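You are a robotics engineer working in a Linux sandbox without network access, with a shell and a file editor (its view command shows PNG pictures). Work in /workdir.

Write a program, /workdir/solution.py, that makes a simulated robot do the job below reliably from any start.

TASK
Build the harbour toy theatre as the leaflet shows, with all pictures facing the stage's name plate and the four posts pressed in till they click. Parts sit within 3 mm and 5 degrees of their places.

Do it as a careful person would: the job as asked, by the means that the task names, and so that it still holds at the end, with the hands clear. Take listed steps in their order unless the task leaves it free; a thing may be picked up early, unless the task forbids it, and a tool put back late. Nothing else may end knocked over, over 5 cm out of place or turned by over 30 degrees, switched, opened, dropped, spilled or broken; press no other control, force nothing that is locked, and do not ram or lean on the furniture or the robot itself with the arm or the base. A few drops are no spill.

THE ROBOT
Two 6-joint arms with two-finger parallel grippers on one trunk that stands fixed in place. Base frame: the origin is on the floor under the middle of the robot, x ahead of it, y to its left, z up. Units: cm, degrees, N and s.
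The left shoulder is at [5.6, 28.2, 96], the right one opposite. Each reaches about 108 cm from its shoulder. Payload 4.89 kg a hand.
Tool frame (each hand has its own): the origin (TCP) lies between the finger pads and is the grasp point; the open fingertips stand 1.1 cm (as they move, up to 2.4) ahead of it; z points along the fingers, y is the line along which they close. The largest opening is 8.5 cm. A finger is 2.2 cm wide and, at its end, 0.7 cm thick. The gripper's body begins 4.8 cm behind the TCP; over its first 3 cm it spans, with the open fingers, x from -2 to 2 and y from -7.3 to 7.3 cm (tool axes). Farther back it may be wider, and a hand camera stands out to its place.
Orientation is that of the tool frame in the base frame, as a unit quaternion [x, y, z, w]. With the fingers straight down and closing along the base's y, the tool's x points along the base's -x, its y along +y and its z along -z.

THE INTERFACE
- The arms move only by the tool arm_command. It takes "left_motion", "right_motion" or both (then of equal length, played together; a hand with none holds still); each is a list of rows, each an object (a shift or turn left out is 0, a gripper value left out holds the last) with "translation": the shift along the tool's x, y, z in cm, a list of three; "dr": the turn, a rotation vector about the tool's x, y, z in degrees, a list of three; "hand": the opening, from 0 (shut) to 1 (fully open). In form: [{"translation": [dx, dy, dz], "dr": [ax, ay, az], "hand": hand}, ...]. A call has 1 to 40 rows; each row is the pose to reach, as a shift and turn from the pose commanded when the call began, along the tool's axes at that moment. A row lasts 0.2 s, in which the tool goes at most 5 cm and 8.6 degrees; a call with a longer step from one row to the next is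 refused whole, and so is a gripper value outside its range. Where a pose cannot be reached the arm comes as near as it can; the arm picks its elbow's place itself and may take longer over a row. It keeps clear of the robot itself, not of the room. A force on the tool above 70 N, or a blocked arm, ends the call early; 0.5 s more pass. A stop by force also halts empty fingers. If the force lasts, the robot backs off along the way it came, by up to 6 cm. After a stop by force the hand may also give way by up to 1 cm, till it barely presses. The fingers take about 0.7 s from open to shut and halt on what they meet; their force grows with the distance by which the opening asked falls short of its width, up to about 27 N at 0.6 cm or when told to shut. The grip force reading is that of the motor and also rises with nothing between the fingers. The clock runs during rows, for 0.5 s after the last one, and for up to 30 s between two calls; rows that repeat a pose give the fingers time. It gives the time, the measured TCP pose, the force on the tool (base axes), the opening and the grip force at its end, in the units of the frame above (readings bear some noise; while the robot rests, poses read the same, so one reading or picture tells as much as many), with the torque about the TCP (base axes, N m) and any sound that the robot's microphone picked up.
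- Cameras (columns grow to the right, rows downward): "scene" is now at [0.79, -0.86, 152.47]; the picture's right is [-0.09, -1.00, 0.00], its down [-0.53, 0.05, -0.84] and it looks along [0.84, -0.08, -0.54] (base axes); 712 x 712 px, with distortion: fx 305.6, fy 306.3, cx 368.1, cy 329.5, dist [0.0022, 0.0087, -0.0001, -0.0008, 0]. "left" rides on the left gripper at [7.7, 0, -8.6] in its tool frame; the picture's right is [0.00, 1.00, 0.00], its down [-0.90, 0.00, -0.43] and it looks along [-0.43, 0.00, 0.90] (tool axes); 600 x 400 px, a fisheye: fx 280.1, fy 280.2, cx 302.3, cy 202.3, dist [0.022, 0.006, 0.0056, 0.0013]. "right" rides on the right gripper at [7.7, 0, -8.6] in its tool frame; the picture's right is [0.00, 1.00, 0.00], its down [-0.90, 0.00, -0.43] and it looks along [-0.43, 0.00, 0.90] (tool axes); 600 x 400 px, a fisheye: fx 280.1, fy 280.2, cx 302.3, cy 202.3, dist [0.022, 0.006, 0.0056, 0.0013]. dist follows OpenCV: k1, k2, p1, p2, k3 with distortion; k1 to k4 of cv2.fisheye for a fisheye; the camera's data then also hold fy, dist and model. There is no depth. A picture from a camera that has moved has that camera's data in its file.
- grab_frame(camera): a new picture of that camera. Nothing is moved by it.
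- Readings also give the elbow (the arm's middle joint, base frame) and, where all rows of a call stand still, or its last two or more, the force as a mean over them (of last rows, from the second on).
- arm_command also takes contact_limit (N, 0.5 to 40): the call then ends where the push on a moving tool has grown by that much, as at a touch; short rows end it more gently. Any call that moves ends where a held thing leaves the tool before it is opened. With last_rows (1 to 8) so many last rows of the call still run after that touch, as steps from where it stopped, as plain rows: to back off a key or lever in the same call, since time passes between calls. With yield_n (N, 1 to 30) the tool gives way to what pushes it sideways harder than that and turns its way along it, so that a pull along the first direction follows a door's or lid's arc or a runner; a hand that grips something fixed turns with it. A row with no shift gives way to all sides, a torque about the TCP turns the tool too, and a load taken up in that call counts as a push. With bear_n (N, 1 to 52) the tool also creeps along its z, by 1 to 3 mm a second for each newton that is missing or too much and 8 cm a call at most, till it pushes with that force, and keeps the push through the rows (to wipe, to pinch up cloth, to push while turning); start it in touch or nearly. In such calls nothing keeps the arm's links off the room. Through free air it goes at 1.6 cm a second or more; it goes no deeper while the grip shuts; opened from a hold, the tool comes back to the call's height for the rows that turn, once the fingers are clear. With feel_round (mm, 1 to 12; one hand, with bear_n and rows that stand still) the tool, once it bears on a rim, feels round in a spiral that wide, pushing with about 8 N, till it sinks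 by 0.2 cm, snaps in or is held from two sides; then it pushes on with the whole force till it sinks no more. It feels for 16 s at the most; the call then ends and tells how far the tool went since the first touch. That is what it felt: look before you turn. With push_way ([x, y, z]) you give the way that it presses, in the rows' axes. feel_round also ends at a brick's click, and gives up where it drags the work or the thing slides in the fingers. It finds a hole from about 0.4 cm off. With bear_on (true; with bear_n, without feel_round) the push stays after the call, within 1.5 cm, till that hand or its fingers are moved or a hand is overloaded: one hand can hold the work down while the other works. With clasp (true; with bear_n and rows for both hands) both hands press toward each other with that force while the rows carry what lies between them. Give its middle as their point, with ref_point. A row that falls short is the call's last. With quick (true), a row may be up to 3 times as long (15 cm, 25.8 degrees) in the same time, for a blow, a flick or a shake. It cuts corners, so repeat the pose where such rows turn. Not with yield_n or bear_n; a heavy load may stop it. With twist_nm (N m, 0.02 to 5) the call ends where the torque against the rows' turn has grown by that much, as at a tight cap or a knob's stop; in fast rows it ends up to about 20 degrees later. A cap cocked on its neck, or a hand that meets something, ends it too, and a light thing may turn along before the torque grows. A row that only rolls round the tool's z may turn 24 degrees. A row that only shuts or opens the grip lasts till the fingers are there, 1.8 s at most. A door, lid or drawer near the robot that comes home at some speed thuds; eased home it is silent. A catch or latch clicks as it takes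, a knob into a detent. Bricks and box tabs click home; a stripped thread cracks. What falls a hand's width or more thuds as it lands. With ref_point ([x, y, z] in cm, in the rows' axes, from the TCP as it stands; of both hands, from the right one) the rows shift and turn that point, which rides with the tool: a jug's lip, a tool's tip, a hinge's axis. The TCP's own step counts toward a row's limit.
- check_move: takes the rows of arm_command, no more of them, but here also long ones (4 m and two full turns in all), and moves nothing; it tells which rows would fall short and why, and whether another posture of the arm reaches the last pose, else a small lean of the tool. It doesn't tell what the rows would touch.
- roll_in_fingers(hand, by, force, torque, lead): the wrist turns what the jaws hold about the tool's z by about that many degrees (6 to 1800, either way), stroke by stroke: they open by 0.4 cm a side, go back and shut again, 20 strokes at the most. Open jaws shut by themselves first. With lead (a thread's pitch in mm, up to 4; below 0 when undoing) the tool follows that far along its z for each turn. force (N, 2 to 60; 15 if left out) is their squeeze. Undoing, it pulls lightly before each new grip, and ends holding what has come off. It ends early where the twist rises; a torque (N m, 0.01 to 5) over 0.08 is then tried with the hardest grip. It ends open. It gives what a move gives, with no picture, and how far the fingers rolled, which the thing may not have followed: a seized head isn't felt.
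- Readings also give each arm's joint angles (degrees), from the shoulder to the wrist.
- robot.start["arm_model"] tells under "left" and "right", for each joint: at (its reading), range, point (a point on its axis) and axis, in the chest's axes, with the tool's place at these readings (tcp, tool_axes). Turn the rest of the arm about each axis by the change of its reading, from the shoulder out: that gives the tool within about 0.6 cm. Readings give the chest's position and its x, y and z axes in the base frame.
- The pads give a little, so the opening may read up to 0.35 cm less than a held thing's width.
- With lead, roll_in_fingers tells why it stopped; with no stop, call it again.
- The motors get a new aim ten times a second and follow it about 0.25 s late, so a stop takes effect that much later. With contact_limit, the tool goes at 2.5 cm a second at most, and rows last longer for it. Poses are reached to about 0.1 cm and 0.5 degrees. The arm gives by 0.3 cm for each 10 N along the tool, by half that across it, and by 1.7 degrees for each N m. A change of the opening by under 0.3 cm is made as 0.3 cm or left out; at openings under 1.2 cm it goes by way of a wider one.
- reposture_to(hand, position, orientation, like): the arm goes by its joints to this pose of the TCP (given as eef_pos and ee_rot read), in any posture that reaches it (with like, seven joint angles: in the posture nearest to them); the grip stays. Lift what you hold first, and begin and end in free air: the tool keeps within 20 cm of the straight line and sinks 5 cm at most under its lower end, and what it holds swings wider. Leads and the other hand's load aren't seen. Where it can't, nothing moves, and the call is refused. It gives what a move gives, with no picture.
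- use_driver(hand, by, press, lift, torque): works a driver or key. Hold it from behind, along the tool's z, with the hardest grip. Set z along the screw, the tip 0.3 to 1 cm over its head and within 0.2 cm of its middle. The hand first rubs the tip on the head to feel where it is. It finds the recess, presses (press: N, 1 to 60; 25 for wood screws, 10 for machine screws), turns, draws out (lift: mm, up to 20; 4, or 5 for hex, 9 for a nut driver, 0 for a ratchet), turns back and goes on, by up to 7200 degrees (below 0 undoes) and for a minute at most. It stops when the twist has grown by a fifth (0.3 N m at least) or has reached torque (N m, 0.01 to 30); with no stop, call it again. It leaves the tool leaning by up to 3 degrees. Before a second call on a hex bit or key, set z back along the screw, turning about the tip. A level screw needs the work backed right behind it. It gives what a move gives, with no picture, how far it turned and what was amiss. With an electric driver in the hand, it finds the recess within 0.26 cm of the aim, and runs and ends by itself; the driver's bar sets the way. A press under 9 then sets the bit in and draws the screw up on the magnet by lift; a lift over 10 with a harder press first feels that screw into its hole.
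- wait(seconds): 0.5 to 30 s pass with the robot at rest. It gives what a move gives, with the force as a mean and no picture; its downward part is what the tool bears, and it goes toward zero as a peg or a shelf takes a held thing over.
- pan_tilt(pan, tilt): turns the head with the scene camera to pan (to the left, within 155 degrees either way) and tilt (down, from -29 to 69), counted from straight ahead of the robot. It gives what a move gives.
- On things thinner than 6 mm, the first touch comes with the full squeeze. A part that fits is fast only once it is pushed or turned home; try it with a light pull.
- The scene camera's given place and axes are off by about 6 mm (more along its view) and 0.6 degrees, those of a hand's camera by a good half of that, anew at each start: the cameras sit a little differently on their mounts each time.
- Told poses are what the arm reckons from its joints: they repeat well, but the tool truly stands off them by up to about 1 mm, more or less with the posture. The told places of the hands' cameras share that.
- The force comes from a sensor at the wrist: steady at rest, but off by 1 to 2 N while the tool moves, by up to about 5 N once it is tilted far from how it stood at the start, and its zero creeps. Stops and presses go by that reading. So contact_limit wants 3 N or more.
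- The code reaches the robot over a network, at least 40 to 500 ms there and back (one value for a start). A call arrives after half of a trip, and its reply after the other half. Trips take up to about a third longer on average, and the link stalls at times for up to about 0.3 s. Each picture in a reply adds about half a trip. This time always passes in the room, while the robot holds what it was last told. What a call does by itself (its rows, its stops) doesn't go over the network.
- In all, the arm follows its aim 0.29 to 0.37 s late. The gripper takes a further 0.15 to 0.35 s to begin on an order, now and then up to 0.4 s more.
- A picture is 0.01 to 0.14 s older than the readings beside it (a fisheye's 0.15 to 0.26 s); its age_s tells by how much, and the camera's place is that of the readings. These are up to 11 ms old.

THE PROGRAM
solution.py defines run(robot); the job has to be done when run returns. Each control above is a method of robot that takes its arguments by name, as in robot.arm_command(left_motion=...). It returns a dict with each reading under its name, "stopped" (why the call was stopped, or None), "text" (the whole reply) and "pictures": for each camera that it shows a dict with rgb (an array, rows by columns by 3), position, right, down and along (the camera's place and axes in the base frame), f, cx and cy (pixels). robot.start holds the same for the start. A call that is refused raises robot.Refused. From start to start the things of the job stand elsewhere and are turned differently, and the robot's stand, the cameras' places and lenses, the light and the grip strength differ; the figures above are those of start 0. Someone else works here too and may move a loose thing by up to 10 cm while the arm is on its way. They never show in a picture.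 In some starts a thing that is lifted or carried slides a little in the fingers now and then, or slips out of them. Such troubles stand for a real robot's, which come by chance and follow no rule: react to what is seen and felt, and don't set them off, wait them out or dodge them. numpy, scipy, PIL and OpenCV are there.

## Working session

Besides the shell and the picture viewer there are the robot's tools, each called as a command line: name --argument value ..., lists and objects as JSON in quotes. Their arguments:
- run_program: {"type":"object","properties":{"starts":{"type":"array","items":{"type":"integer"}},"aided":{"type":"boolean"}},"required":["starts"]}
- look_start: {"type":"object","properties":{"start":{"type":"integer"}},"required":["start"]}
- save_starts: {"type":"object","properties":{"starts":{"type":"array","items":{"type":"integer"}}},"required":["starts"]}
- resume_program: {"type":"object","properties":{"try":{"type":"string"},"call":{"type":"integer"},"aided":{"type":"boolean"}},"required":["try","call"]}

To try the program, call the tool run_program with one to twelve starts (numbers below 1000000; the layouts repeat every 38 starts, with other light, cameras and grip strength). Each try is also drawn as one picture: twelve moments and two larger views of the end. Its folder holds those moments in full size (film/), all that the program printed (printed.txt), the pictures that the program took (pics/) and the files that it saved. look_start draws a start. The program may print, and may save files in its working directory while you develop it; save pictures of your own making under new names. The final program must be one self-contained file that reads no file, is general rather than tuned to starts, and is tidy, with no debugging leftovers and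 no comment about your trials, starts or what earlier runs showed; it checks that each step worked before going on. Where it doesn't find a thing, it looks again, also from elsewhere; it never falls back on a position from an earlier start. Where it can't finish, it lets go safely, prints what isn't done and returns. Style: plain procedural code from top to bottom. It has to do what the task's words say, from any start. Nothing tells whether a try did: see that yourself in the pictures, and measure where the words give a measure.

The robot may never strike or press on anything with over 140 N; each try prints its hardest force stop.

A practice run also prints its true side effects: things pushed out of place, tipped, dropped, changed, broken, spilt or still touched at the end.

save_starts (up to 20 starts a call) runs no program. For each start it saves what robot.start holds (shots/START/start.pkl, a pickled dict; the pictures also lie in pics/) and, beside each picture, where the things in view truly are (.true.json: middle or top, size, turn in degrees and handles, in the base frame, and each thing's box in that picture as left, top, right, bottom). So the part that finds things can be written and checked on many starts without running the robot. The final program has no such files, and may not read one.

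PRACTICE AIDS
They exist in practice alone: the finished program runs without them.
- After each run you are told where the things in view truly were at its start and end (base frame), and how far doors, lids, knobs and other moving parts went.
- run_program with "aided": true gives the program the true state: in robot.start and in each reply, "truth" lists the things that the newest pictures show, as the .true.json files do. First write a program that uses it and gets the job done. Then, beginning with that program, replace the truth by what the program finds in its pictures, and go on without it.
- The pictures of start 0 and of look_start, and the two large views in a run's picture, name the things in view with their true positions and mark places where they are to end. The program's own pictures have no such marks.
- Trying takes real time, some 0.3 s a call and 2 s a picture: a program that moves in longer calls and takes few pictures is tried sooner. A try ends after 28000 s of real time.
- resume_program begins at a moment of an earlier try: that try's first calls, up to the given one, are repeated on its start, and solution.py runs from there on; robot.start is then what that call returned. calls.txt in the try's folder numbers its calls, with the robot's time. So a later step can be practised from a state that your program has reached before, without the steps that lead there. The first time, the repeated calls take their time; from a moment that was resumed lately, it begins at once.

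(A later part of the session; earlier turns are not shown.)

```bash
cd /workdir && ls -la . src dev && wc -l src/*.py && cat dev/build.sh && cat src/a_shapes.py
```

```text
.:
total 96
drwxr-xr-x 10 agent agent  4096 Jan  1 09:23 .
drwxr-xr-x 22 root  root   4096 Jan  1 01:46 ..
drwxr-xr-x  2 agent agent  4096 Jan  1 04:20 __pycache__
drwxr-xr-x  2 agent agent  4096 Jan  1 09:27 dev
drwxr-xr-x  2 agent agent  4096 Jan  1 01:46 pics
drwxr-xr-x 39 agent agent  4096 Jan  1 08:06 runs
drwxr-xr-x 40 agent agent  4096 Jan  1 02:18 shots
-rw-r--r--  1 agent agent 54660 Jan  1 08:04 solution.py
drwxr-xr-x  2 agent agent  4096 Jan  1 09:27 src
drwxr-xr-x  2 agent agent  4096 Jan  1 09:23 src_019
drwxr-xr-x  3 agent agent  4096 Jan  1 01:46 start0

dev:
total 79520
drwxr-xr-x  2 agent agent     4096 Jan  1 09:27 .
drwxr-xr-x 10 agent agent     4096 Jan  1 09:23 ..
-rw-r--r--  1 agent agent      717 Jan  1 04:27 _x.py
-rw-r--r--  1 agent agent  4466714 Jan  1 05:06 a.png
-rw-r--r--  1 agent agent   527860 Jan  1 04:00 b.png
-rwxr-xr-x  1 agent agent      359 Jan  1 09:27 build.sh
-rw-r--r--  1 agent agent      340 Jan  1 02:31 cal1.pkl
-rw-r--r--  1 agent agent     1004 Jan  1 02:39 cal16.pkl
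-rw-r--r--  1 agent agent     1979 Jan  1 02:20 cam.py
-rw-r--r--  1 agent agent     3219 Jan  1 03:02 core.py
-rw-r--r--  1 agent agent     4830 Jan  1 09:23 dbg.py
-rw-r--r--  1 agent agent     2060 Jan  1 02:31 fit0.py
-rw-r--r--  1 agent agent     1095 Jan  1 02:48 h8.py
-rw-r--r--  1 agent agent     1982 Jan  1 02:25 kin.py
-rw-r--r--  1 agent agent     1108 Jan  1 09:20 lean.py
-rw-r--r--  1 agent agent      475 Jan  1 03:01 lens16.pkl
-rw-r--r--  1 agent agent     1641 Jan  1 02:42 lib0.py
-rw-r--r--  1 agent agent  4033112 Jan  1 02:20 m0.png
-rw-r--r--  1 agent agent  3643987 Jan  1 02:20 m1.png
-rw-r--r--  1 agent agent     1581 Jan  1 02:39 m2.py
-rw-r--r--  1 agent agent     1892 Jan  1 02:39 m3.py
-rw-r--r--  1 agent agent     2259 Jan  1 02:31 m_stage.py
-rw-r--r--  1 agent agent  1370301 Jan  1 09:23 o.png
-rw-r--r--  1 agent agent  1075000 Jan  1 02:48 o_harbour.pkl
-rw-r--r--  1 agent agent  1075000 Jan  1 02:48 o_high.pkl
-rw-r--r--  1 agent agent  1075000 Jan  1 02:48 o_lighthouse.pkl
-rw-r--r--  1 agent agent  1075000 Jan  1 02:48 o_low.pkl
-rw-r--r--  1 agent agent  1075000 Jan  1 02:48 o_night.pkl
-rw-r--r--  1 agent agent  1075000 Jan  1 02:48 o_sailing.pkl
-rw-r--r--  1 agent agent     2061 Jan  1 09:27 off.py
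-rw-r--r--  1 agent agent      861 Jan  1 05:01 rep.py
-rwxr-xr-x  1 agent agent      274 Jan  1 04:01 res.sh
-rw-r--r--  1 agent agent      858 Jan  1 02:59 t1.py
-rw-r--r--  1 agent agent      746 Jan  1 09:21 t10.py
-rw-r--r--  1 agent agent      680 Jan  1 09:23 t11.py
-rw-r--r--  1 agent agent      687 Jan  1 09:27 t12.py
-rw-r--r--  1 agent agent     1055 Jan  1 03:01 t2.py
-rw-r--r--  1 agent agent     1793 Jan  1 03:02 t3.py
-rw-r--r--  1 agent agent      785 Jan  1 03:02 t4.py
-rw-r--r--  1 agent agent      333 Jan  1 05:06 t5.py
-rw-r--r--  1 agent agent      641 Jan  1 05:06 t6.py
-rw-r--r--  1 agent agent      695 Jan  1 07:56 t7.py
-rw-r--r--  1 agent agent      699 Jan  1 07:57 t8.py
-rw-r--r--  1 agent agent      383 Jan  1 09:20 t9.py
-rw-r--r--  1 agent agent 60767391 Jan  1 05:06 tex.pkl
-rw-r--r--  1 agent agent     1041 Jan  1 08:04 x1.py
-rw-r--r--  1 agent agent     1229 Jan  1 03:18 x2.py

src:
total 88
drwxr-xr-x  2 agent agent  4096 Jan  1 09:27 .
drwxr-xr-x 10 agent agent  4096 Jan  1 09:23 ..
-rw-r--r--  1 agent agent 10608 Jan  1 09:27 a_shapes.py
-rw-r--r--  1 agent agent 18811 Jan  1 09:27 b_vision.py
-rw-r--r--  1 agent agent  5789 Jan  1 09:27 c_motion.py
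-rw-r--r--  1 agent agent 13186 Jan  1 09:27 d_find.py
-rw-r--r--  1 agent agent 23756 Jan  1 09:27 e_parts.py
  252 src/a_shapes.py
  358 src/b_vision.py
  153 src/c_motion.py
  286 src/d_find.py
  499 src/e_parts.py
 1548 total
#!/bin/bash
cd /workdir
cat src/a_shapes.py src/b_vision.py src/c_motion.py src/d_find.py src/e_parts.py > solution.py
[ -f src/f_run.py ] && cat src/f_run.py >> solution.py
if [ -n "$1" ]; then cat dev/dbg.py "$1" >> solution.py; fi
mkdir -p /tmp/chk && (cd /tmp/chk && python3 -c "import runpy; runpy.run_path('/workdir/solution.py')") && wc -l solution.py
"""Builds the harbour toy theatre: six flats, four posts, two rails and two beams, in the leaflet's order.

Every thing is a small model of coloured faces that is matched to the pictures. Poses are 4 x 4 matrices in the
base frame; lengths are in cm and angles in degrees.
"""
import itertools

import cv2
import numpy as np
from scipy.spatial import KDTree
from scipy.spatial.transform import Rotation

TABLE_Z = 74.0
STAGE_HEIGHT = 2.0
SLOT_PITCH, SLOT_DEPTH = 2.1, 1.2
HOLE_X, HOLE_Y = 10.5, 5.8
PEG_LENGTH, POST_BODY, POST_LENGTH = 1.2, 15.0, 18.5
BAR_HEIGHT = 0.9
CAMERA_IN_TOOL = np.array([7.7, 0.0, -8.6])

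GREY, NAVY = (100, 105, 100), (42, 50, 75)
WOOD, PINE, OAK = (225, 190, 110), (205, 165, 100), (165, 118, 62)
DARK, RIM, BACK, WHITE = (22, 18, 16), (105, 70, 45), (150, 115, 75), (190, 178, 150)
RED, GOLD, YELLOW, ROOF = (165, 32, 28), (205, 150, 45), (185, 145, 20), (120, 28, 18)
HIDDEN = (np.nan,) * 3


# ---------------------------------------------------------------- poses

def pose(x=0.0, y=0.0, z=0.0, yaw=0.0, pitch=0.0, roll=0.0):
    matrix = np.eye(4)
    matrix[:3, :3] = Rotation.from_euler("ZYX", [yaw, pitch, roll], degrees=True).as_matrix()
    matrix[:3, 3] = x, y, z
    return matrix


def offsets(steps):
    """Poses from rows of a shift and a rotation vector."""
    steps = np.asarray(steps, float)
    matrix = np.zeros(steps.shape[:-1] + (4, 4))
    matrix[..., :3, :3] = Rotation.from_rotvec(steps[..., 3:], degrees=True).as_matrix()
    matrix[..., :3, 3] = steps[..., :3]
    matrix[..., 3, 3] = 1
    return matrix


def between(first, second):
    """The shift and rotation vector, in the first pose's axes, that lead to the second."""
    matrix = np.linalg.solve(first, second)
    return np.r_[matrix[:3, 3], Rotation.from_matrix(matrix[:3, :3]).as_rotvec(degrees=True)]


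def carried(matrix, points):
    return np.asarray(points, float) @ matrix[:3, :3].T + matrix[:3, 3]


def unit(vectors):
    return vectors / np.maximum(np.linalg.norm(vectors, axis=-1, keepdims=True), 1e-12)


def wrapped(angle, middle=0.0, period=360.0):
    return (angle - middle + period / 2) % period - period / 2 + middle


def bearing(vector):
    return np.degrees(np.arctan2(vector[1], vector[0]))


def level(angle):
    return np.array([np.cos(np.radians(angle)), np.sin(np.radians(angle)), 0.0])


# ---------------------------------------------------------------- shapes

LYING, STANDING, SIDEWAYS = pose(), pose(roll=90), pose(yaw=90, roll=90)


def rectangle(left, right, low, high):
    return [(left, low), (right, low), (right, high), (left, high)]


def disc(x, y, radius, corners=12):
    return [np.array([x, y]) + radius * level(360 * (i + 0.5) / corners)[:2] for i in range(corners)]


def paint(outline, height, colour, plane=LYING):
    """One face from an anticlockwise outline, as a list of (corners, colour)."""
    return [(carried(plane, [(a, b, height) for a, b in outline]), colour)]


def prism(outline, low, high, colour, plane=LYING, top=None, bottom=None):
    lower, upper = (carried(plane, [(a, b, c) for a, b in outline]) for c in (low, high))
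    sides = [(np.array([lower[i - 1], lower[i], upper[i], upper[i - 1]]), colour) for i in range(len(outline))]
    return sides + [(upper, top or colour), (lower[::-1], bottom or colour)]


def inside(outline, u, v):
    (u0, v0), (u1, v1) = outline.T[:, :, None], np.roll(outline, 1, 0).T[:, :, None]
    return (((v0 > v) != (v1 > v)) & (u < u0 + (v - v0) * (u1 - u0) / (v1 - v0 + 1e-12))).sum(0) % 2 == 1


def skin_of(face, spacing):
    """Rows of points spread over a face, each with its outward normal times its area, and its colour."""
    basis, height, outline, colour = face
    counts = np.ceil(np.ptp(outline, axis=0) / spacing).clip(1).astype(int)
    cell = np.ptp(outline, axis=0) / counts
    grid = outline.min(0) + (np.indices(counts).reshape(2, -1).T + 0.5) * cell
    points = grid[inside(outline, *grid.T)] @ basis[:2] + height * basis[2]
    return np.c_[points, np.tile(np.r_[basis[2] * cell.prod(), colour], (len(points), 1))]


def shape(faces, spacing=0.6):
    """Prepares faces for ray casting, and samples them and their edges."""
    prepared, edges = [], {}
    for corners, colour in faces:
        following = np.roll(corners, -1, 0)
        normal = unit(np.cross(corners, following).sum(0))
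        first = unit(corners[1] - corners[0])
        basis = np.array([first, np.cross(normal, first), normal])
        prepared.append((basis, corners[0] @ normal, corners @ basis[:2].T, colour))
        edges.update({frozenset((tuple(a.round(3)), tuple(b.round(3)))): (a, b) for a, b in zip(corners, following)})
    points, spans = [], []
    for a, b in edges.values():
        count = int(np.ceil(np.linalg.norm(b - a) / spacing))
        points += [a + (b - a) * (i + 0.5) / count for i in range(count)]
        spans += [(b - a) / count] * count
    skin = np.concatenate([skin_of(face, spacing) for face in prepared])
    return {"faces": prepared, "points": np.array(points), "spans": np.array(spans), "skin": skin}


def flat_faces(skyline, colour, patches=()):
    """A flat with its origin in the middle of its lower edge and its picture toward -y."""
    faces = prism([(-8.5, 0), (8.5, 0)] + list(skyline)[::-1], -0.2, 0.2, RIM, STANDING, colour, BACK)
    for layer, (outline, tint) in enumerate(patches):
        faces += paint(outline, 0.201 + layer * 1e-4, tint, STANDING)
    return faces


def wavy(mean, swing, crest, period, slope=0.0):
    return [(x, mean + slope * x + swing * np.cos(2 * np.pi * (x - crest) / period)) for x in np.linspace(-8.5, 8.5, 25)]


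def lines_below(skyline, drops, colour):
    """Painted lines that follow a skyline."""
    return [([(x, z - drop - 0.12) for x, z in skyline] + [(x, z - drop + 0.12) for x, z in skyline[::-1]], colour)
            for drop in drops]


def wave_faces(skyline, colour, drops, foam):
    return flat_faces(skyline, colour, lines_below(skyline, drops, foam))


def boat_faces():
    hull = [(-5.8, 2.8), (0.6, 2.8), (1.9, 5.6), (-7.0, 5.6)]
    jib, mainsail = [(-6.3, 6.05), (-2.85, 6.05), (-2.85, 10.6)], [(-2.45, 6.05), (1.5, 6.05), (-2.45, 11.5)]
    faces = flat_faces([(-8.5, 3.2), (8.5, 3.2)], (25, 85, 115))
    for outline, colour in ((hull, RED), (jib, WHITE), (mainsail, RED), (rectangle(-2.85, -2.45, 5.6, 11.8), NAVY)):
        faces += prism(outline, -0.2, 0.202, RIM, STANDING, colour, BACK)
    return faces


def houses_faces():
    skyline, patches = [(-8.5, 6.6), (-1.9, 6.6)], []
    for left, eaves, colour in ((-1.9, 7.4, YELLOW), (0.7, 8.8, WHITE), (3.3, 8.0, (180, 100, 12)), (5.9, 9.4, YELLOW)):
        roof = [(left, eaves), (left + 1.3, eaves + 1.3), (left + 2.6, eaves)]
        skyline += roof
        patches += [(rectangle(left, left + 2.6, 1.0, eaves), colour), (roof[::-1], ROOF)]
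    return flat_faces(skyline, (165, 125, 55), patches)


def lighthouse_faces():
    def storey(low, high):
        below, above = (1.1 - (h - 9.0) * 0.095 for h in (low, high))
        return [(-5.7 - below, low), (-5.7 + below, low), (-5.7 + above, high), (-5.7 - above, high)]

    faces = wave_faces(wavy(8.8, 1.2, -5.0, 20.4), (45, 100, 30), [0.9], (80, 125, 42))
    faces += prism(storey(9.0, 13.2), -0.2, 0.202, RIM, STANDING, WHITE, BACK)
    faces += prism([(-6.5, 13.2), (-4.9, 13.2), (-5.7, 14.3)], -0.2, 0.202, RIM, STANDING, RED, BACK)
    for low in (9.84, 11.52):
        faces += paint(storey(low, low + 0.84), 0.203, RED, STANDING)
    return faces


def stage_faces():
    """The stage with its origin in the middle of its top and its name plate toward -y."""
    faces = prism(rectangle(-12.5, 12.5, -7.5, 7.5), -STAGE_HEIGHT, 0, NAVY)
    faces += prism(rectangle(-8.6, 8.6, -7.501, 7.501), -SLOT_DEPTH, 0.001, WOOD)
    for slot in range(6):
        y = (slot - 2.5) * SLOT_PITCH
        faces += paint(rectangle(-8.6, 8.6, y - 0.22, y + 0.22), 0.002, DARK)
    for x, y in itertools.product((-HOLE_X, HOLE_X), (-HOLE_Y, HOLE_Y)):
        faces += paint(disc(x, y, 0.52), 0.002, (12, 14, 20))
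    return faces


def holder_faces():
    faces = prism(rectangle(-9.7, 9.7, -10.2, 10.2), 0, 0.6, BACK, top=OAK)
    for left, right in ((-9.7, -8.7), (-6, 6), (8.7, 9.7)):
        faces += prism(rectangle(left, right, -10.2, 10.2), 0.6, 1.85, RIM, top=PINE)
    for y in 3.5 * (np.arange(6) - 2.5):
        faces += paint(rectangle(-6, 6, y - 0.22, y + 0.22), 1.851, (70, 45, 20))
    return faces


def tray_faces():
    faces = prism(rectangle(-14.7, 14.7, -13.6, 13.6), 0, 0.4, OAK)
    for side in (-1, 1):
        faces += prism(rectangle(side * 14.5 - 0.2, side * 14.5 + 0.2, -13.6, 13.6), 0.4, 1.6, OAK)
        faces += prism(rectangle(-14.7, 14.7, side * 13.4 - 0.2, side * 13.4 + 0.2), 0.4, 1.6, OAK)
    return faces + prism(rectangle(-11, 11, -11.4, -8.4), 0.4, 1.6, OAK, top=WOOD)


def post_faces():
    """A post with its origin at its lower tip."""
    shoulder = PEG_LENGTH + POST_BODY
    faces = prism(disc(0, 0, 0.5), 0.1, PEG_LENGTH, WOOD) + prism(disc(0, 0, 0.33), shoulder, POST_LENGTH - 0.1, WOOD)
    faces += prism(disc(0, 0, 0.81), PEG_LENGTH, shoulder, RED)
    for low in (1.95, 15.0):
        faces += prism(disc(0, 0, 0.83), low, low + 0.45, GOLD)
    return faces


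def bar_faces(length, hole, colour):
    """A rail or beam with its origin in the middle of its underside."""
    faces = prism(rectangle(-length / 2, length / 2, -1, 1), 0, BAR_HEIGHT, colour)
    for x in (-hole, hole):
        faces += prism(disc(x, 0, 0.41), -0.001, BAR_HEIGHT + 0.001, DARK)[-2:]
    return faces


def sunburst_faces():
    crest = [(8.25 * x, BAR_HEIGHT + 3.6 * y) for x, y, _ in map(level, np.linspace(0, 180, 17))]
    return bar_faces(25, HOLE_X, RED) + prism(crest, 0.45, 0.85, RIM, STANDING, (185, 95, 28), BACK)


def fingertips(width):
    """How far the fingertips stand ahead of the TCP at an opening."""
    return 2.45 - 1.35 * (width / 8.5) ** 2


def gripper_faces(width):
    """The gripper's outline with its camera, a little oversize."""
    tip, half = fingertips(width), width / 2
    faces = prism(rectangle(-1.7, 1.7, -4, 4), -7, -4.7, HIDDEN) + prism(rectangle(-3.9, 3.9, -4, 4), -16, -6.5, HIDDEN)
    faces += prism(rectangle(6, 10, -2.2, 2.2), -12.5, -8.2, HIDDEN)
    links = [(half - 0.1, tip - 3.4), (1.0, -5.0), (7.3, -5.0), (half + 3.4, tip - 4.7), (half + 1.6, tip - 3.4)]
    for plane in (SIDEWAYS, pose(yaw=180) @ SIDEWAYS):
        faces += prism(rectangle(half, half + 0.9, tip - 3.8, tip + 0.15), -1.2, 1.2, HIDDEN, plane)
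        faces += prism(links, -1.7, 1.7, HIDDEN, plane)
    return faces
```

```bash
cd /workdir && cat src/b_vision.py
```

```text
# ---------------------------------------------------------------- vision

scene = []
lenses = {name: np.zeros(10) for name in ("scene", "left", "right")}


def add_thing(name, faces, where, on=None, **more):
    thing = {"name": name, **shape(faces), "pose": where, "on": on, **more}
    scene.append(thing)
    return thing


def load_of(thing):
    return [other for other in scene if other["on"] is thing]


def put(thing, where):
    """Notes a thing's new pose; what rides on it goes along."""
    for other in load_of(thing):
        put(other, where @ np.linalg.solve(thing["pose"], other["pose"]))
    thing["pose"] = where


def surface(thing):
    """Points all over a thing, in its own axes."""
    return np.r_[thing["points"], thing["skin"][:, :3]]


def middle_of(thing):
    """The middle of a thing's surface, in its own axes."""
    return np.average(thing["skin"][:, :3], 0, np.linalg.norm(thing["skin"][:, 3:6], axis=1))


def heights(things):
    return np.concatenate([carried(thing["pose"], thing["points"])[:, 2] for thing in things])


def make_view(name, picture, grippers):
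    told = np.eye(4)
    told[:3, :3] = Rotation.from_matrix(np.array([picture[k] for k in ("right", "down", "along")]).T).as_matrix()
    told[:3, 3] = picture["position"]
    return {"name": name, "told": told, "drift": np.zeros(6), "picture": picture, "grippers": grippers,
            "image": picture["rgb"].astype(np.float32)}


def camera_of(view):
    """The camera's pose, focal lengths, centre and radial terms, with the calibration applied."""
    picture, lens = view["picture"], lenses[view["name"]]
    terms = np.array(picture["dist"], float)[:4 if picture["model"] == "fisheye" else 2]
    terms[0] += lens[9] / 100
    return (view["told"] @ offsets(lens[:6] + view["drift"]), np.array([picture["f"], picture["fy"]]) * (1 + lens[6] / 100),
            np.array([picture["cx"], picture["cy"]]) + lens[7:9], np.r_[terms[::-1], 1])


def project(view, points):
    frame, focal, centre, terms = camera_of(view)
    local = (points - frame[:3, 3]) @ frame[:3, :3]
    aside = np.hypot(local[..., 0], local[..., 1]) + 1e-9
    if view["picture"]["model"] == "fisheye":
        radius = np.arctan2(aside, local[..., 2])
    else:
        radius = aside / np.maximum(local[..., 2], aside / 10)
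    return local[..., :2] * (radius * np.polyval(terms, radius ** 2) / aside)[..., None] * focal + centre


def rays(view, pixels):
    frame, focal, centre, terms = camera_of(view)
    plain = (pixels - centre) / focal
    radius = bent = np.linalg.norm(plain, axis=1)
    for _ in range(8):
        radius = bent / np.polyval(terms, radius ** 2)
    angle = radius if view["picture"]["model"] == "fisheye" else np.arctan(radius)
    return frame[:3, 3], np.c_[unit(plain) * np.sin(angle)[:, None], np.cos(angle)] @ frame[:3, :3].T


def in_picture(view, pixels, margin=6):
    size = np.array(view["image"].shape[1::-1])
    inside = ((pixels > margin) & (pixels < size - margin)).all(-1)
    return inside & (np.linalg.norm(pixels - size / 2, axis=-1) < size[0] / 2 - margin)


def cast(view, pixels):
    """The distance and colour that the model of the scene shows at these pixels."""
    eye, directions = rays(view, pixels)
    distance = (eye[2] - TABLE_Z) / np.maximum(-directions[:, 2], 0.01)
    colours = np.tile(np.array(GREY, float), (len(pixels), 1))
    for thing in scene + view["grippers"]:
        origin = (eye - thing["pose"][:3, 3]) @ thing["pose"][:3, :3]
        local = directions @ thing["pose"][:3, :3]
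        box = np.array([thing["points"].min(0) - 0.3, thing["points"].max(0) + 0.3])
        bounds = (box - origin)[:, None] / (local + 1e-12)
        index = np.flatnonzero(bounds.min(0).max(1).clip(0) < bounds.max(0).min(1))
        local = local[index].T
        for basis, height, outline, colour in thing["faces"] if len(index) else ():
            start = basis @ origin
            if start[2] <= height:
                continue
            way = basis @ local
            length = (height - start[2]) / np.minimum(way[2], -1e-9)
            u, v = start[:2, None] + length * way[:2]
            (left, low), (right, high) = outline.min(0), outline.max(0)
            near = np.flatnonzero((u > left) & (u < right) & (v > low) & (v < high) & (length < distance[index]))
            if len(near):
                hit = near[inside(outline, u[near], v[near])]
                distance[index[hit]], colours[index[hit]] = length[hit], colour
    return distance, colours


def edge_normals(view, points, spans):
    pixels = project(view, points)
    along = (project(view, points + 0.02 * spans) - pixels) / 0.02
    return pixels, unit(along[:, ::-1] * (-1, 1)), np.linalg.norm(along, axis=1)


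def both_sides(view, pixels, normals, gap):
    distance, colours = cast(view, np.r_[pixels - gap * normals, pixels + gap * normals])
    return distance.reshape(2, -1), colours.reshape(2, -1, 3)


def visible_edges(view, group):
    """Samples of a group's edges that should show: points and spans in its first thing's axes, colour steps, weights."""
    points = np.concatenate([carried(thing["pose"], thing["points"]) for thing in group])
    spans = np.concatenate([thing["spans"] @ thing["pose"][:3, :3].T for thing in group])
    pixels, normals, lengths = edge_normals(view, points, spans)
    keep = np.flatnonzero(in_picture(view, pixels) & (lengths > 0.3))
    distance, colours = both_sides(view, pixels[keep], normals[keep], 0.05)
    unhidden = distance.min(0) > np.linalg.norm(points[keep] - camera_of(view)[0][:3, 3], axis=1) - 0.3
    keep = keep[unhidden & (np.abs(colours[1] - colours[0]).sum(1) > 1)]
    colours = both_sides(view, pixels[keep], normals[keep], 1.3)[1]
    steps = colours[1] - colours[0]
    strong = np.linalg.norm(steps, axis=1) > 30
    keep, frame = keep[strong], group[0]["pose"]
    return (carried(np.linalg.inv(frame), points[keep]), spans[keep] @ frame[:3, :3], steps[strong],
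            np.minimum(lengths[keep] / 4, 1))


def sample(image, pixels):
    pixels = pixels.astype(np.float32)
    return cv2.remap(image, pixels[..., 0], pixels[..., 1], cv2.INTER_CUBIC, borderMode=cv2.BORDER_REPLICATE)


def match_edges(view, pixels, normals, steps, reach):
    """How far along its normal each expected colour step lies in the picture, and how clearly it shows (0 to 1)."""
    shifts = np.arange(-reach - 2, reach + 2.01, 0.5)
    lines = pixels[:, None] + shifts[:, None] * normals[:, None]
    profile = sum(sample(view["image"], lines + k * normals[:, None, ::-1] * (1, -1)) for k in (-1, 0, 1)) / 3
    change = profile[:, 2:] - profile[:, :-2]
    change = (change[:, :-2] + 2 * change[:, 1:-1] + change[:, 2:]) / 4
    slope = np.einsum("nsc,nc->ns", change, unit(steps))
    before, middle, after, shifts = slope[:, :-2], slope[:, 1:-1], slope[:, 2:], shifts[3:-3]
    clear = np.clip(middle / (0.25 * np.linalg.norm(steps, axis=1))[:, None], 0, 1.5)
    clear *= (middle >= before) & (middle > after)
    clear *= (middle / (np.linalg.norm(change[:, 1:-1], axis=2) + 1e-6)) ** 2
    best = np.arange(len(pixels)), (clear * np.exp(-(shifts / reach) ** 2)).argmax(1)
    fine = 0.25 * (before[best] - after[best]) / np.minimum(before[best] - 2 * middle[best] + after[best], -1e-6)
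    return shifts[best[1]] + fine.clip(-0.5, 0.5), np.clip(2 * clear[best] - 0.3, 0, 1)


def edge_equations(view, frame, edges, reach):
    """Misses in pixels, their weights, and their slopes by the thing's pose, the camera's pose and the lens."""
    local, spans, steps, weights = edges
    points = carried(frame, local)
    pixels, normals, _ = edge_normals(view, points, spans @ frame[:3, :3].T)
    misses, clear = match_edges(view, pixels, normals, steps, reach)
    slope = np.stack([((project(view, points + 1e-3 * axis) - pixels) * normals).sum(1) / 1e-3 for axis in np.eye(3)], 1)

    def by_pose(matrix):
        return np.c_[slope @ matrix[:3, :3], np.radians(np.cross(points - matrix[:3, 3], slope)) @ matrix[:3, :3]]

    camera, focal, centre, _ = camera_of(view)
    outward = ((pixels - centre) * normals).sum(1) / 100
    by_lens = np.c_[outward, normals, outward * (((pixels - centre) / focal) ** 2).sum(1)]
    return misses, weights * clear, by_pose(frame), -by_pose(camera), by_lens


def align(views, groups, spreads, drifts=None, lens_spread=0.0, reaches=(6, 4, 2.5, 2)):
    """Moves each group till its edges lie on those in the views, and tells for each what share of them does.

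    The spreads say how far each group's pose, each view's pose and the first camera's calibration may be off.
    """
    spread = np.r_[np.ravel(spreads), np.ravel(drifts or [np.zeros(6)] * len(views)), lens_spread * np.ones(10)]
    total, first_view = np.zeros(len(spread)), 6 * len(groups)
    for turn, reach in enumerate(reaches):
        if turn % 2 == 0:
            edges = [[visible_edges(view, group) for group in groups] for view in views]
        blocks, found, expected = [(np.zeros((1, len(spread))), [0], [0])], np.zeros(len(groups)), np.zeros(len(groups))
        for (v, view), (g, group) in itertools.product(enumerate(views), enumerate(groups)):
            if len(edges[v][g][0]):
                misses, weights, by_thing, by_camera, by_lens = edge_equations(view, group[0]["pose"], edges[v][g], reach)
                slopes = np.zeros((len(misses), len(spread)))
                slopes[:, 6 * g:][:, :6], slopes[:, first_view + 6 * v:][:, :6] = by_thing, by_camera
                slopes[:, -10:] = np.c_[by_camera, by_lens]
                blocks.append((slopes * spread, misses, weights))
                found[g] += weights[np.abs(misses) < 1.0].sum()
                expected[g] += edges[v][g][3].sum()
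        slopes, misses, weights = (np.concatenate(column) for column in zip(*blocks))
        step = np.zeros(len(spread))
        for tolerance in reach * np.geomspace(0.7, 0.25, 8):
            weighted = slopes.T * weights / (1 + ((misses - slopes @ step) / tolerance) ** 2)
            step = np.linalg.solve(weighted @ slopes + np.eye(len(spread)), weighted @ misses - total)
        total += step
        step = step * spread
        for g, group in enumerate(groups):
            put(group[0], group[0]["pose"] @ offsets(step[6 * g:][:6]))
        for v, view in enumerate(views):
            view["drift"] = view["drift"] + step[first_view + 6 * v:][:6]
        lenses[views[0]["name"]] += step[-10:]
    return found / (expected + 10)


def tones(colours):
    """Colours as brightness and two hues, on a scale on which exposure and colour cast only add a constant."""
    mix = np.array([[0.25, 0.25, 0.25], [0.8, -0.8, 0.0], [0.4, 0.4, -0.8]], np.float32)
    return np.log(np.maximum(colours, 0) + 20) @ mix.T


def colour_dots(view, group, gap):
    """Points on both sides of a group's edges, gap cm from them, in its first thing's axes, with their tones."""
    frame = group[0]["pose"]
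    local, spans, _, weights = visible_edges(view, group)
    chosen = np.flatnonzero(np.diff(np.floor(np.r_[0, np.cumsum(weights)] * 120 / max(weights.sum(), 1))))
    points = carried(frame, local[chosen])
    pixels, normals, _ = edge_normals(view, points, spans[chosen] @ frame[:3, :3].T)
    camera, focal = camera_of(view)[:2]
    away = np.linalg.norm(points - camera[:3, 3], axis=1)
    pixels = np.concatenate([pixels + (side * gap * focal[0] / away)[:, None] * normals for side in (-1, -0.4, 0.4, 1)])
    (eye, directions), (distance, colours), away = rays(view, pixels), cast(view, pixels), np.tile(away, 4)
    dots = eye + directions * np.where(np.abs(distance - away) < 4, distance, away)[:, None]
    known = np.isfinite(colours[:, 0])
    return carried(np.linalg.inv(frame), dots[known]), tones(colours[known])


def likeness(view, image, dots, expected, poses):
    """The correlation between the dots' tones and the picture's, for each of many poses."""
    scores = []
    for some in np.array_split(poses, len(poses) // 1000 + 1):
        pixels = project(view, dots @ some[:, :3, :3].transpose(0, 2, 1) + some[:, None, :3, 3])
        seen = sample(image, pixels)
        seen = (seen - seen.mean(1, keepdims=True)) * in_picture(view, pixels)[..., None]
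        scores.append(unit(seen.reshape(len(some), -1)) @ unit((expected - expected.mean(0)).ravel()))
    return np.concatenate(scores)


def search(views, group, span, step):
    """Puts a group where, within a span around its pose, it looks most like the views, and tells how alike they are."""
    start, span = group[0]["pose"], np.array(span, float)
    size = np.linalg.norm(group[0]["points"].std(0))
    steps = np.r_[[step] * 3, [np.degrees(step / size / 1.5)] * 3] * (span > 0)
    counts = np.ceil(span / np.maximum(steps, 1e-9)).astype(int)
    grid = np.array(list(itertools.product(*(range(-n, n + 1) for n in counts)))) * steps
    around = np.array(list(itertools.product(*((-1, 0, 1) if n else (0,) for n in counts))))
    templates = [(view, *colour_dots(view, group, max(1.2 * step, 0.5))) for view in views]
    templates = [template for template in templates if len(template[1]) > 20]
    if not templates:
        return 0.0
    for _ in range(4):
        scores = 0
        for view, dots, expected in templates:
            camera, focal = camera_of(view)[:2]
            blur = 0.3 * steps[:3].max() * focal[0] / np.linalg.norm(start[:3, 3] - camera[:3, 3])
            image = cv2.GaussianBlur(tones(view["image"]), (0, 0), max(blur, 0.6))
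            scores = scores + likeness(view, image, dots, expected, start @ offsets(grid)) / len(templates)
        best = grid[np.argsort(-scores)[:12]]
        steps = steps / 2
        grid = np.unique((best[:, None] + around * steps).reshape(-1, 6).round(6), axis=0)
    put(group[0], start @ offsets(best[0]))
    return scores.max()




def resemblance(views, group):
    return search(views, group, np.zeros(6), 0.4)


def evidence(view, colours):
    """Half-size maps of how much better each colour explains a pixel than the known scene, and of the scene's distance."""
    image = cv2.resize(view["image"], None, fx=0.5, fy=0.5, interpolation=cv2.INTER_AREA)
    pixels = np.indices(image.shape[:2])[::-1].reshape(2, -1).T * 2 + 0.5
    distance, expected = cast(view, pixels)
    distance = (distance * in_picture(view, pixels) * np.isfinite(expected[:, 0])).reshape(image.shape[:2])
    expected = np.nan_to_num(expected).reshape(image.shape)
    table = (expected == GREY).all(2) & (distance > 0) & (distance < 50)
    seen = tones(image * GREY / np.median(image[table], axis=0))

    def misfit(colour):
        lit = [(((seen - tones(colour * np.exp(light))) / (0.15, 0.1, 0.1)) ** 2).sum(2) + (light / 0.6) ** 2
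               for light in np.arange(-1.25, 0.8, 0.25)]
        return np.log1p(np.min(lit, axis=0).clip(0, 12))

    known = np.full(distance.shape, np.log1p(12))
    for colour in np.unique(expected[distance > 0], axis=0):
        near = cv2.dilate((expected == colour).all(2).astype(np.uint8), np.ones((3, 3), np.uint8))
        known = np.where(near, np.minimum(known, misfit(colour)), known)
    return np.array([known - misfit(colour) for colour in colours]), distance


def evidence_at(view, maps, points):
    """Where points fall in a view's maps, whether they are in sight, and the way to the camera."""
    column, row = (project(view, points) / 2 + 0.25).astype(int).T
    place = row.T.clip(0, maps[1].shape[0] - 1), column.T.clip(0, maps[1].shape[1] - 1)
    way = camera_of(view)[0][:3, 3] - points
    away = np.linalg.norm(way, axis=-1)
    return place, away < maps[1][place] + 0.5, way / away[..., None]


def likely_poses(views, part, point, radius):
    """Poses near a point in which a part that is not in the scene best explains what is new in the views."""
    random, middle = np.random.default_rng(0), middle_of(part)
    areas = np.linalg.norm(part["skin"][:, 3:6], axis=1)
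    skin = part["skin"][np.searchsorted(np.cumsum(areas), (np.arange(240) + 0.5) * areas.sum() / 240)]
    spots, normals = skin[:, :3] - middle, unit(skin[:, 3:6])
    colours, tint = np.unique(skin[:, 6:], axis=0, return_inverse=True)
    maps = [evidence(view, colours) for view in views]

    def scores(poses, every=1):
        turns = poses[:, :3, :3].transpose(0, 2, 1)
        points, total = spots[::every] @ turns + poses[:, None, :3, 3], 0
        for view, both in zip(views, maps):
            place, in_sight, way = evidence_at(view, both, points)
            facing = (normals[::every] @ turns * way).sum(2).clip(0)
            total = total + (both[0][(tint.ravel()[::every], *place)] * in_sight * facing).mean(1)
        return total - 0.5 * (TABLE_Z - points[..., 2].min(1)).clip(0)

    def climb(poses, sizes):
        for size in sizes:
            steps = random.normal(size=(len(poses) * 40, 6)) * (random.random((len(poses) * 40, 6)) < 0.5)
            steps[::40] = 0
            tried = np.repeat(poses, 40, 0) @ offsets(steps * size * (1, 1, 1, 9, 9, 9))
            rated = scores(tried, 3 if size > 0.5 else 1).reshape(-1, 40)
            poses = tried[rated.argmax(1) + 40 * np.arange(len(poses))]
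        return poses, rated.max(1)

    def distinct(poses, rated, count, gap):
        order, kept = np.argsort(-rated), []
        marks = (spots[::20] @ poses[:, :3, :3].transpose(0, 2, 1) + poses[:, None, :3, 3])[order]
        while len(kept) < count and len(order):
            kept.append(poses[order[0]])
            far = np.linalg.norm(marks - marks[0], axis=2).mean(1) > gap
            order, marks = order[far], marks[far]
        return np.array(kept)

    anchors = np.c_[point[:2] + random.uniform(-radius, radius, (200000, 2)), TABLE_Z + 0.3 + 20 * random.random(200000) ** 3]
    support = 0
    for view, both in zip(views, maps):
        place, in_sight, _ = evidence_at(view, both, anchors)
        support = support + both[0].max(0)[place] * in_sight
    anchors = anchors[random.choice(np.argsort(-support)[:int(3e6 / radius ** 2.5)], 24000)]
    poses = offsets(np.c_[anchors, np.zeros((len(anchors), 2)), random.uniform(0, 360, len(anchors))])
    resting = Rotation.create_group("O")[random.integers(24, size=len(poses) // 2)]
    poses[:, :3, :3] = poses[:, :3, :3] @ np.r_[resting.as_matrix(), Rotation.random(len(poses) // 2, random).as_matrix()]
    poses[:, :3, 3] -= np.einsum("nij,nj->ni", poses[:, :3, :3], random.choice(spots, len(poses)))
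    rated = np.concatenate([scores(some, 3) for some in np.array_split(poses, 12)])
    poses = distinct(*climb(distinct(poses, rated, 48, 3.0), np.geomspace(2.5, 0.55, 14)), 6, 3.0)
    flips = np.array([pose(), pose(yaw=180), pose(pitch=180), pose(roll=180)])
    poses, rated = climb((poses[:, None] @ flips).reshape(-1, 4, 4), np.geomspace(1.5, 0.1, 20))
    return distinct(poses, rated, 8, 0.8) @ pose(*-middle)
```

```bash
cd /workdir && cat src/c_motion.py
```

```text
# ---------------------------------------------------------------- motion

SIDES = {"left": 1, "right": -1}
OTHER = {"left": "right", "right": "left"}
CLEARANCE = 3.5
GIVE = 0.04

robot = None
readings, sounds = {}, []
hands = {side: {"pose": pose()} for side in SIDES}


class Trouble(Exception):
    """A step did not work."""


def note(reply):
    readings.update(reply)
    sounds.extend(line for line in reply.get("text", "").splitlines() if line.startswith("heard"))
    for side in SIDES:
        tool = pose(*reply[side + "_eef_pos"])
        tool[:3, :3] = Rotation.from_quat(reply[side + "_ee_rot"]).as_matrix()
        put(hands[side], tool)
    return reply


def tool_of(side):
    return hands[side]["pose"]


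def look(name):
    grippers = [{**shape(gripper_faces(readings[side + "_width"]), 10), "pose": tool_of(side)} for side in SIDES]
    return make_view(name, robot.grab_frame(camera=name)["pictures"][name], grippers)


def fingers_down(point, yaw, lean=0.0):
    return pose(*point, yaw, 180 - lean)


def raised(where, height):
    return pose(z=height) @ where


def backed(tool, distance):
    return tool @ pose(z=-distance)


def at_height(where, z):
    return raised(where, z - where[2, 3])


def from_shoulder(side, point):
    return np.asarray(point) - (6.0, 42.0 * SIDES[side], 96.0)


def arm_bearing(side, tool):
    """The way that the arm's plane points; the wrist lies 24.2 behind the TCP and 13.4 beside that plane."""
    wrist = from_shoulder(side, tool[:3, 3] - 24.2 * tool[:3, 2])
    return bearing(wrist) + SIDES[side] * np.degrees(np.arcsin(13.4 / max(np.hypot(*wrist[:2]), 13.4)))


def spare_reach(side, tool):
    """By how much the upper arm and forearm (81.7 together) are longer than this pose needs."""
    across = level(arm_bearing(side, tool) + 90)
    wrist = from_shoulder(side, tool[:3, 3] - 24.2 * tool[:3, 2])
    return 81.7 - np.linalg.norm(wrist + SIDES[side] * 13.4 * across - 10 * unit(np.cross(tool[:3, 2], across)))


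def within_reach(side, tool, spare=1.0):
    """The pose, leaned outward about the TCP as far as the arm needs to get there."""
    axis = level(bearing(from_shoulder(side, tool[:3, 3])) - 90) @ tool[:3, :3]
    for lean in np.arange(0, 40, 0.5):
        leaned = tool @ offsets(np.r_[0, 0, 0, lean * axis])
        if spare_reach(side, leaned) > spare:
            return leaned
    raise Trouble(f"the {side} arm can't reach {tool[:3, 3].round()}")


def wrist_turn(side, tool):
    """How far the wrist is turned from the middle of its range at this pose."""
    quaternion = Rotation.from_matrix((tool @ pose(pitch=180))[:3, :3]).as_quat()
    return wrapped(2 * bearing(quaternion[[3, 2]]) - arm_bearing(side, tool))


def command(side, poses, opening=None, **options):
    """One arm command through these poses of the tool."""
    steps = [between(tool_of(side), where) for where in poses]
    rows = [{"translation": step[:3].tolist(), "dr": step[3:].tolist()} for step in steps]
    if opening is not None:
        rows[0]["hand"] = opening / 8.5
    return note(robot.arm_command(**{side + "_motion": rows}, **options))


def glide(side, target, opening=None, pace=1.0, **options):
    """Eases the tool straight to a pose, turning it the way round that the wrist allows."""
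    start = tool_of(side)
    turn = sum(sign * (wrist_turn(side, where) + arm_bearing(side, where)) for sign, where in ((1, target), (-1, start)))
    shift = target[:3, 3] - start[:3, 3]
    tilt = between(pose(yaw=turn) @ start, target)[3:]

    def part_way(share):
        where = pose(yaw=share * turn) @ start @ offsets(np.r_[0, 0, 0, share * tilt])
        where[:3, 3] = start[:3, 3] + share * shift
        return where

    count = int(max(np.linalg.norm(shift) / 3.0, (abs(turn) + np.linalg.norm(tilt)) / 5.2) / pace) + 2
    if count > 32:
        glide(side, part_way(0.5), opening, pace, **options)
        return readings if readings["stopped"] else glide(side, target, opening, pace, **options)
    shares = (1 - np.cos(np.linspace(0, np.pi, count + 1)[1:])) / 2
    return command(side, [part_way(share) for share in shares] + [target] * 2, opening, **options)


def move(side, target, opening=None, pace=1.0, **options):
    """Goes through free air, leaning the tool where the arm is too short, and checks that it got there."""
    target = within_reach(side, target, 0.3)
    glide(side, target, opening, pace, **options)
    if readings["stopped"] or np.linalg.norm(between(tool_of(side), target)[:3]) > 1.0:
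        raise Trouble(f"the {side} arm fell short of {target[:3, 3].round()}: {readings['stopped']}")


def clear_z():
    """The height at which an empty hand passes over everything."""
    resting = [thing for thing in scene if not any(thing["on"] is hand for hand in hands.values())]
    return max(heights(resting).max() + 4, TABLE_Z + 23)


def travel(side, target, opening=None):
    """Goes up to a clear height, across, and down to a pose."""
    z = clear_z()
    if tool_of(side)[2, 3] < z - 0.5:
        move(side, at_height(tool_of(side), z))
    move(side, at_height(target, max(z, target[2, 3])), opening)
    if target[2, 3] < z - 0.5:
        move(side, target)


def set_opening(side, opening):
    return command(side, [tool_of(side)] * 4, opening)


def park(side):
    travel(side, fingers_down((42, 56 * SIDES[side], TABLE_Z + 31), 0), 8.5)


def aimed(point, yaw, distance, lean=0.0, roll=0.0, ahead=12.0):
    """The tool's pose from which its camera sees a point at that distance, that many degrees off the fingers' way."""
    tool = pose(yaw=yaw, roll=roll) @ pose(pitch=180 - lean)
    sight = np.array([-np.sin(np.radians(ahead)), 0, np.cos(np.radians(ahead))])
    tool[:3, 3] = point - tool[:3, :3] @ (CAMERA_IN_TOOL + distance * sight)
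    return tool
```

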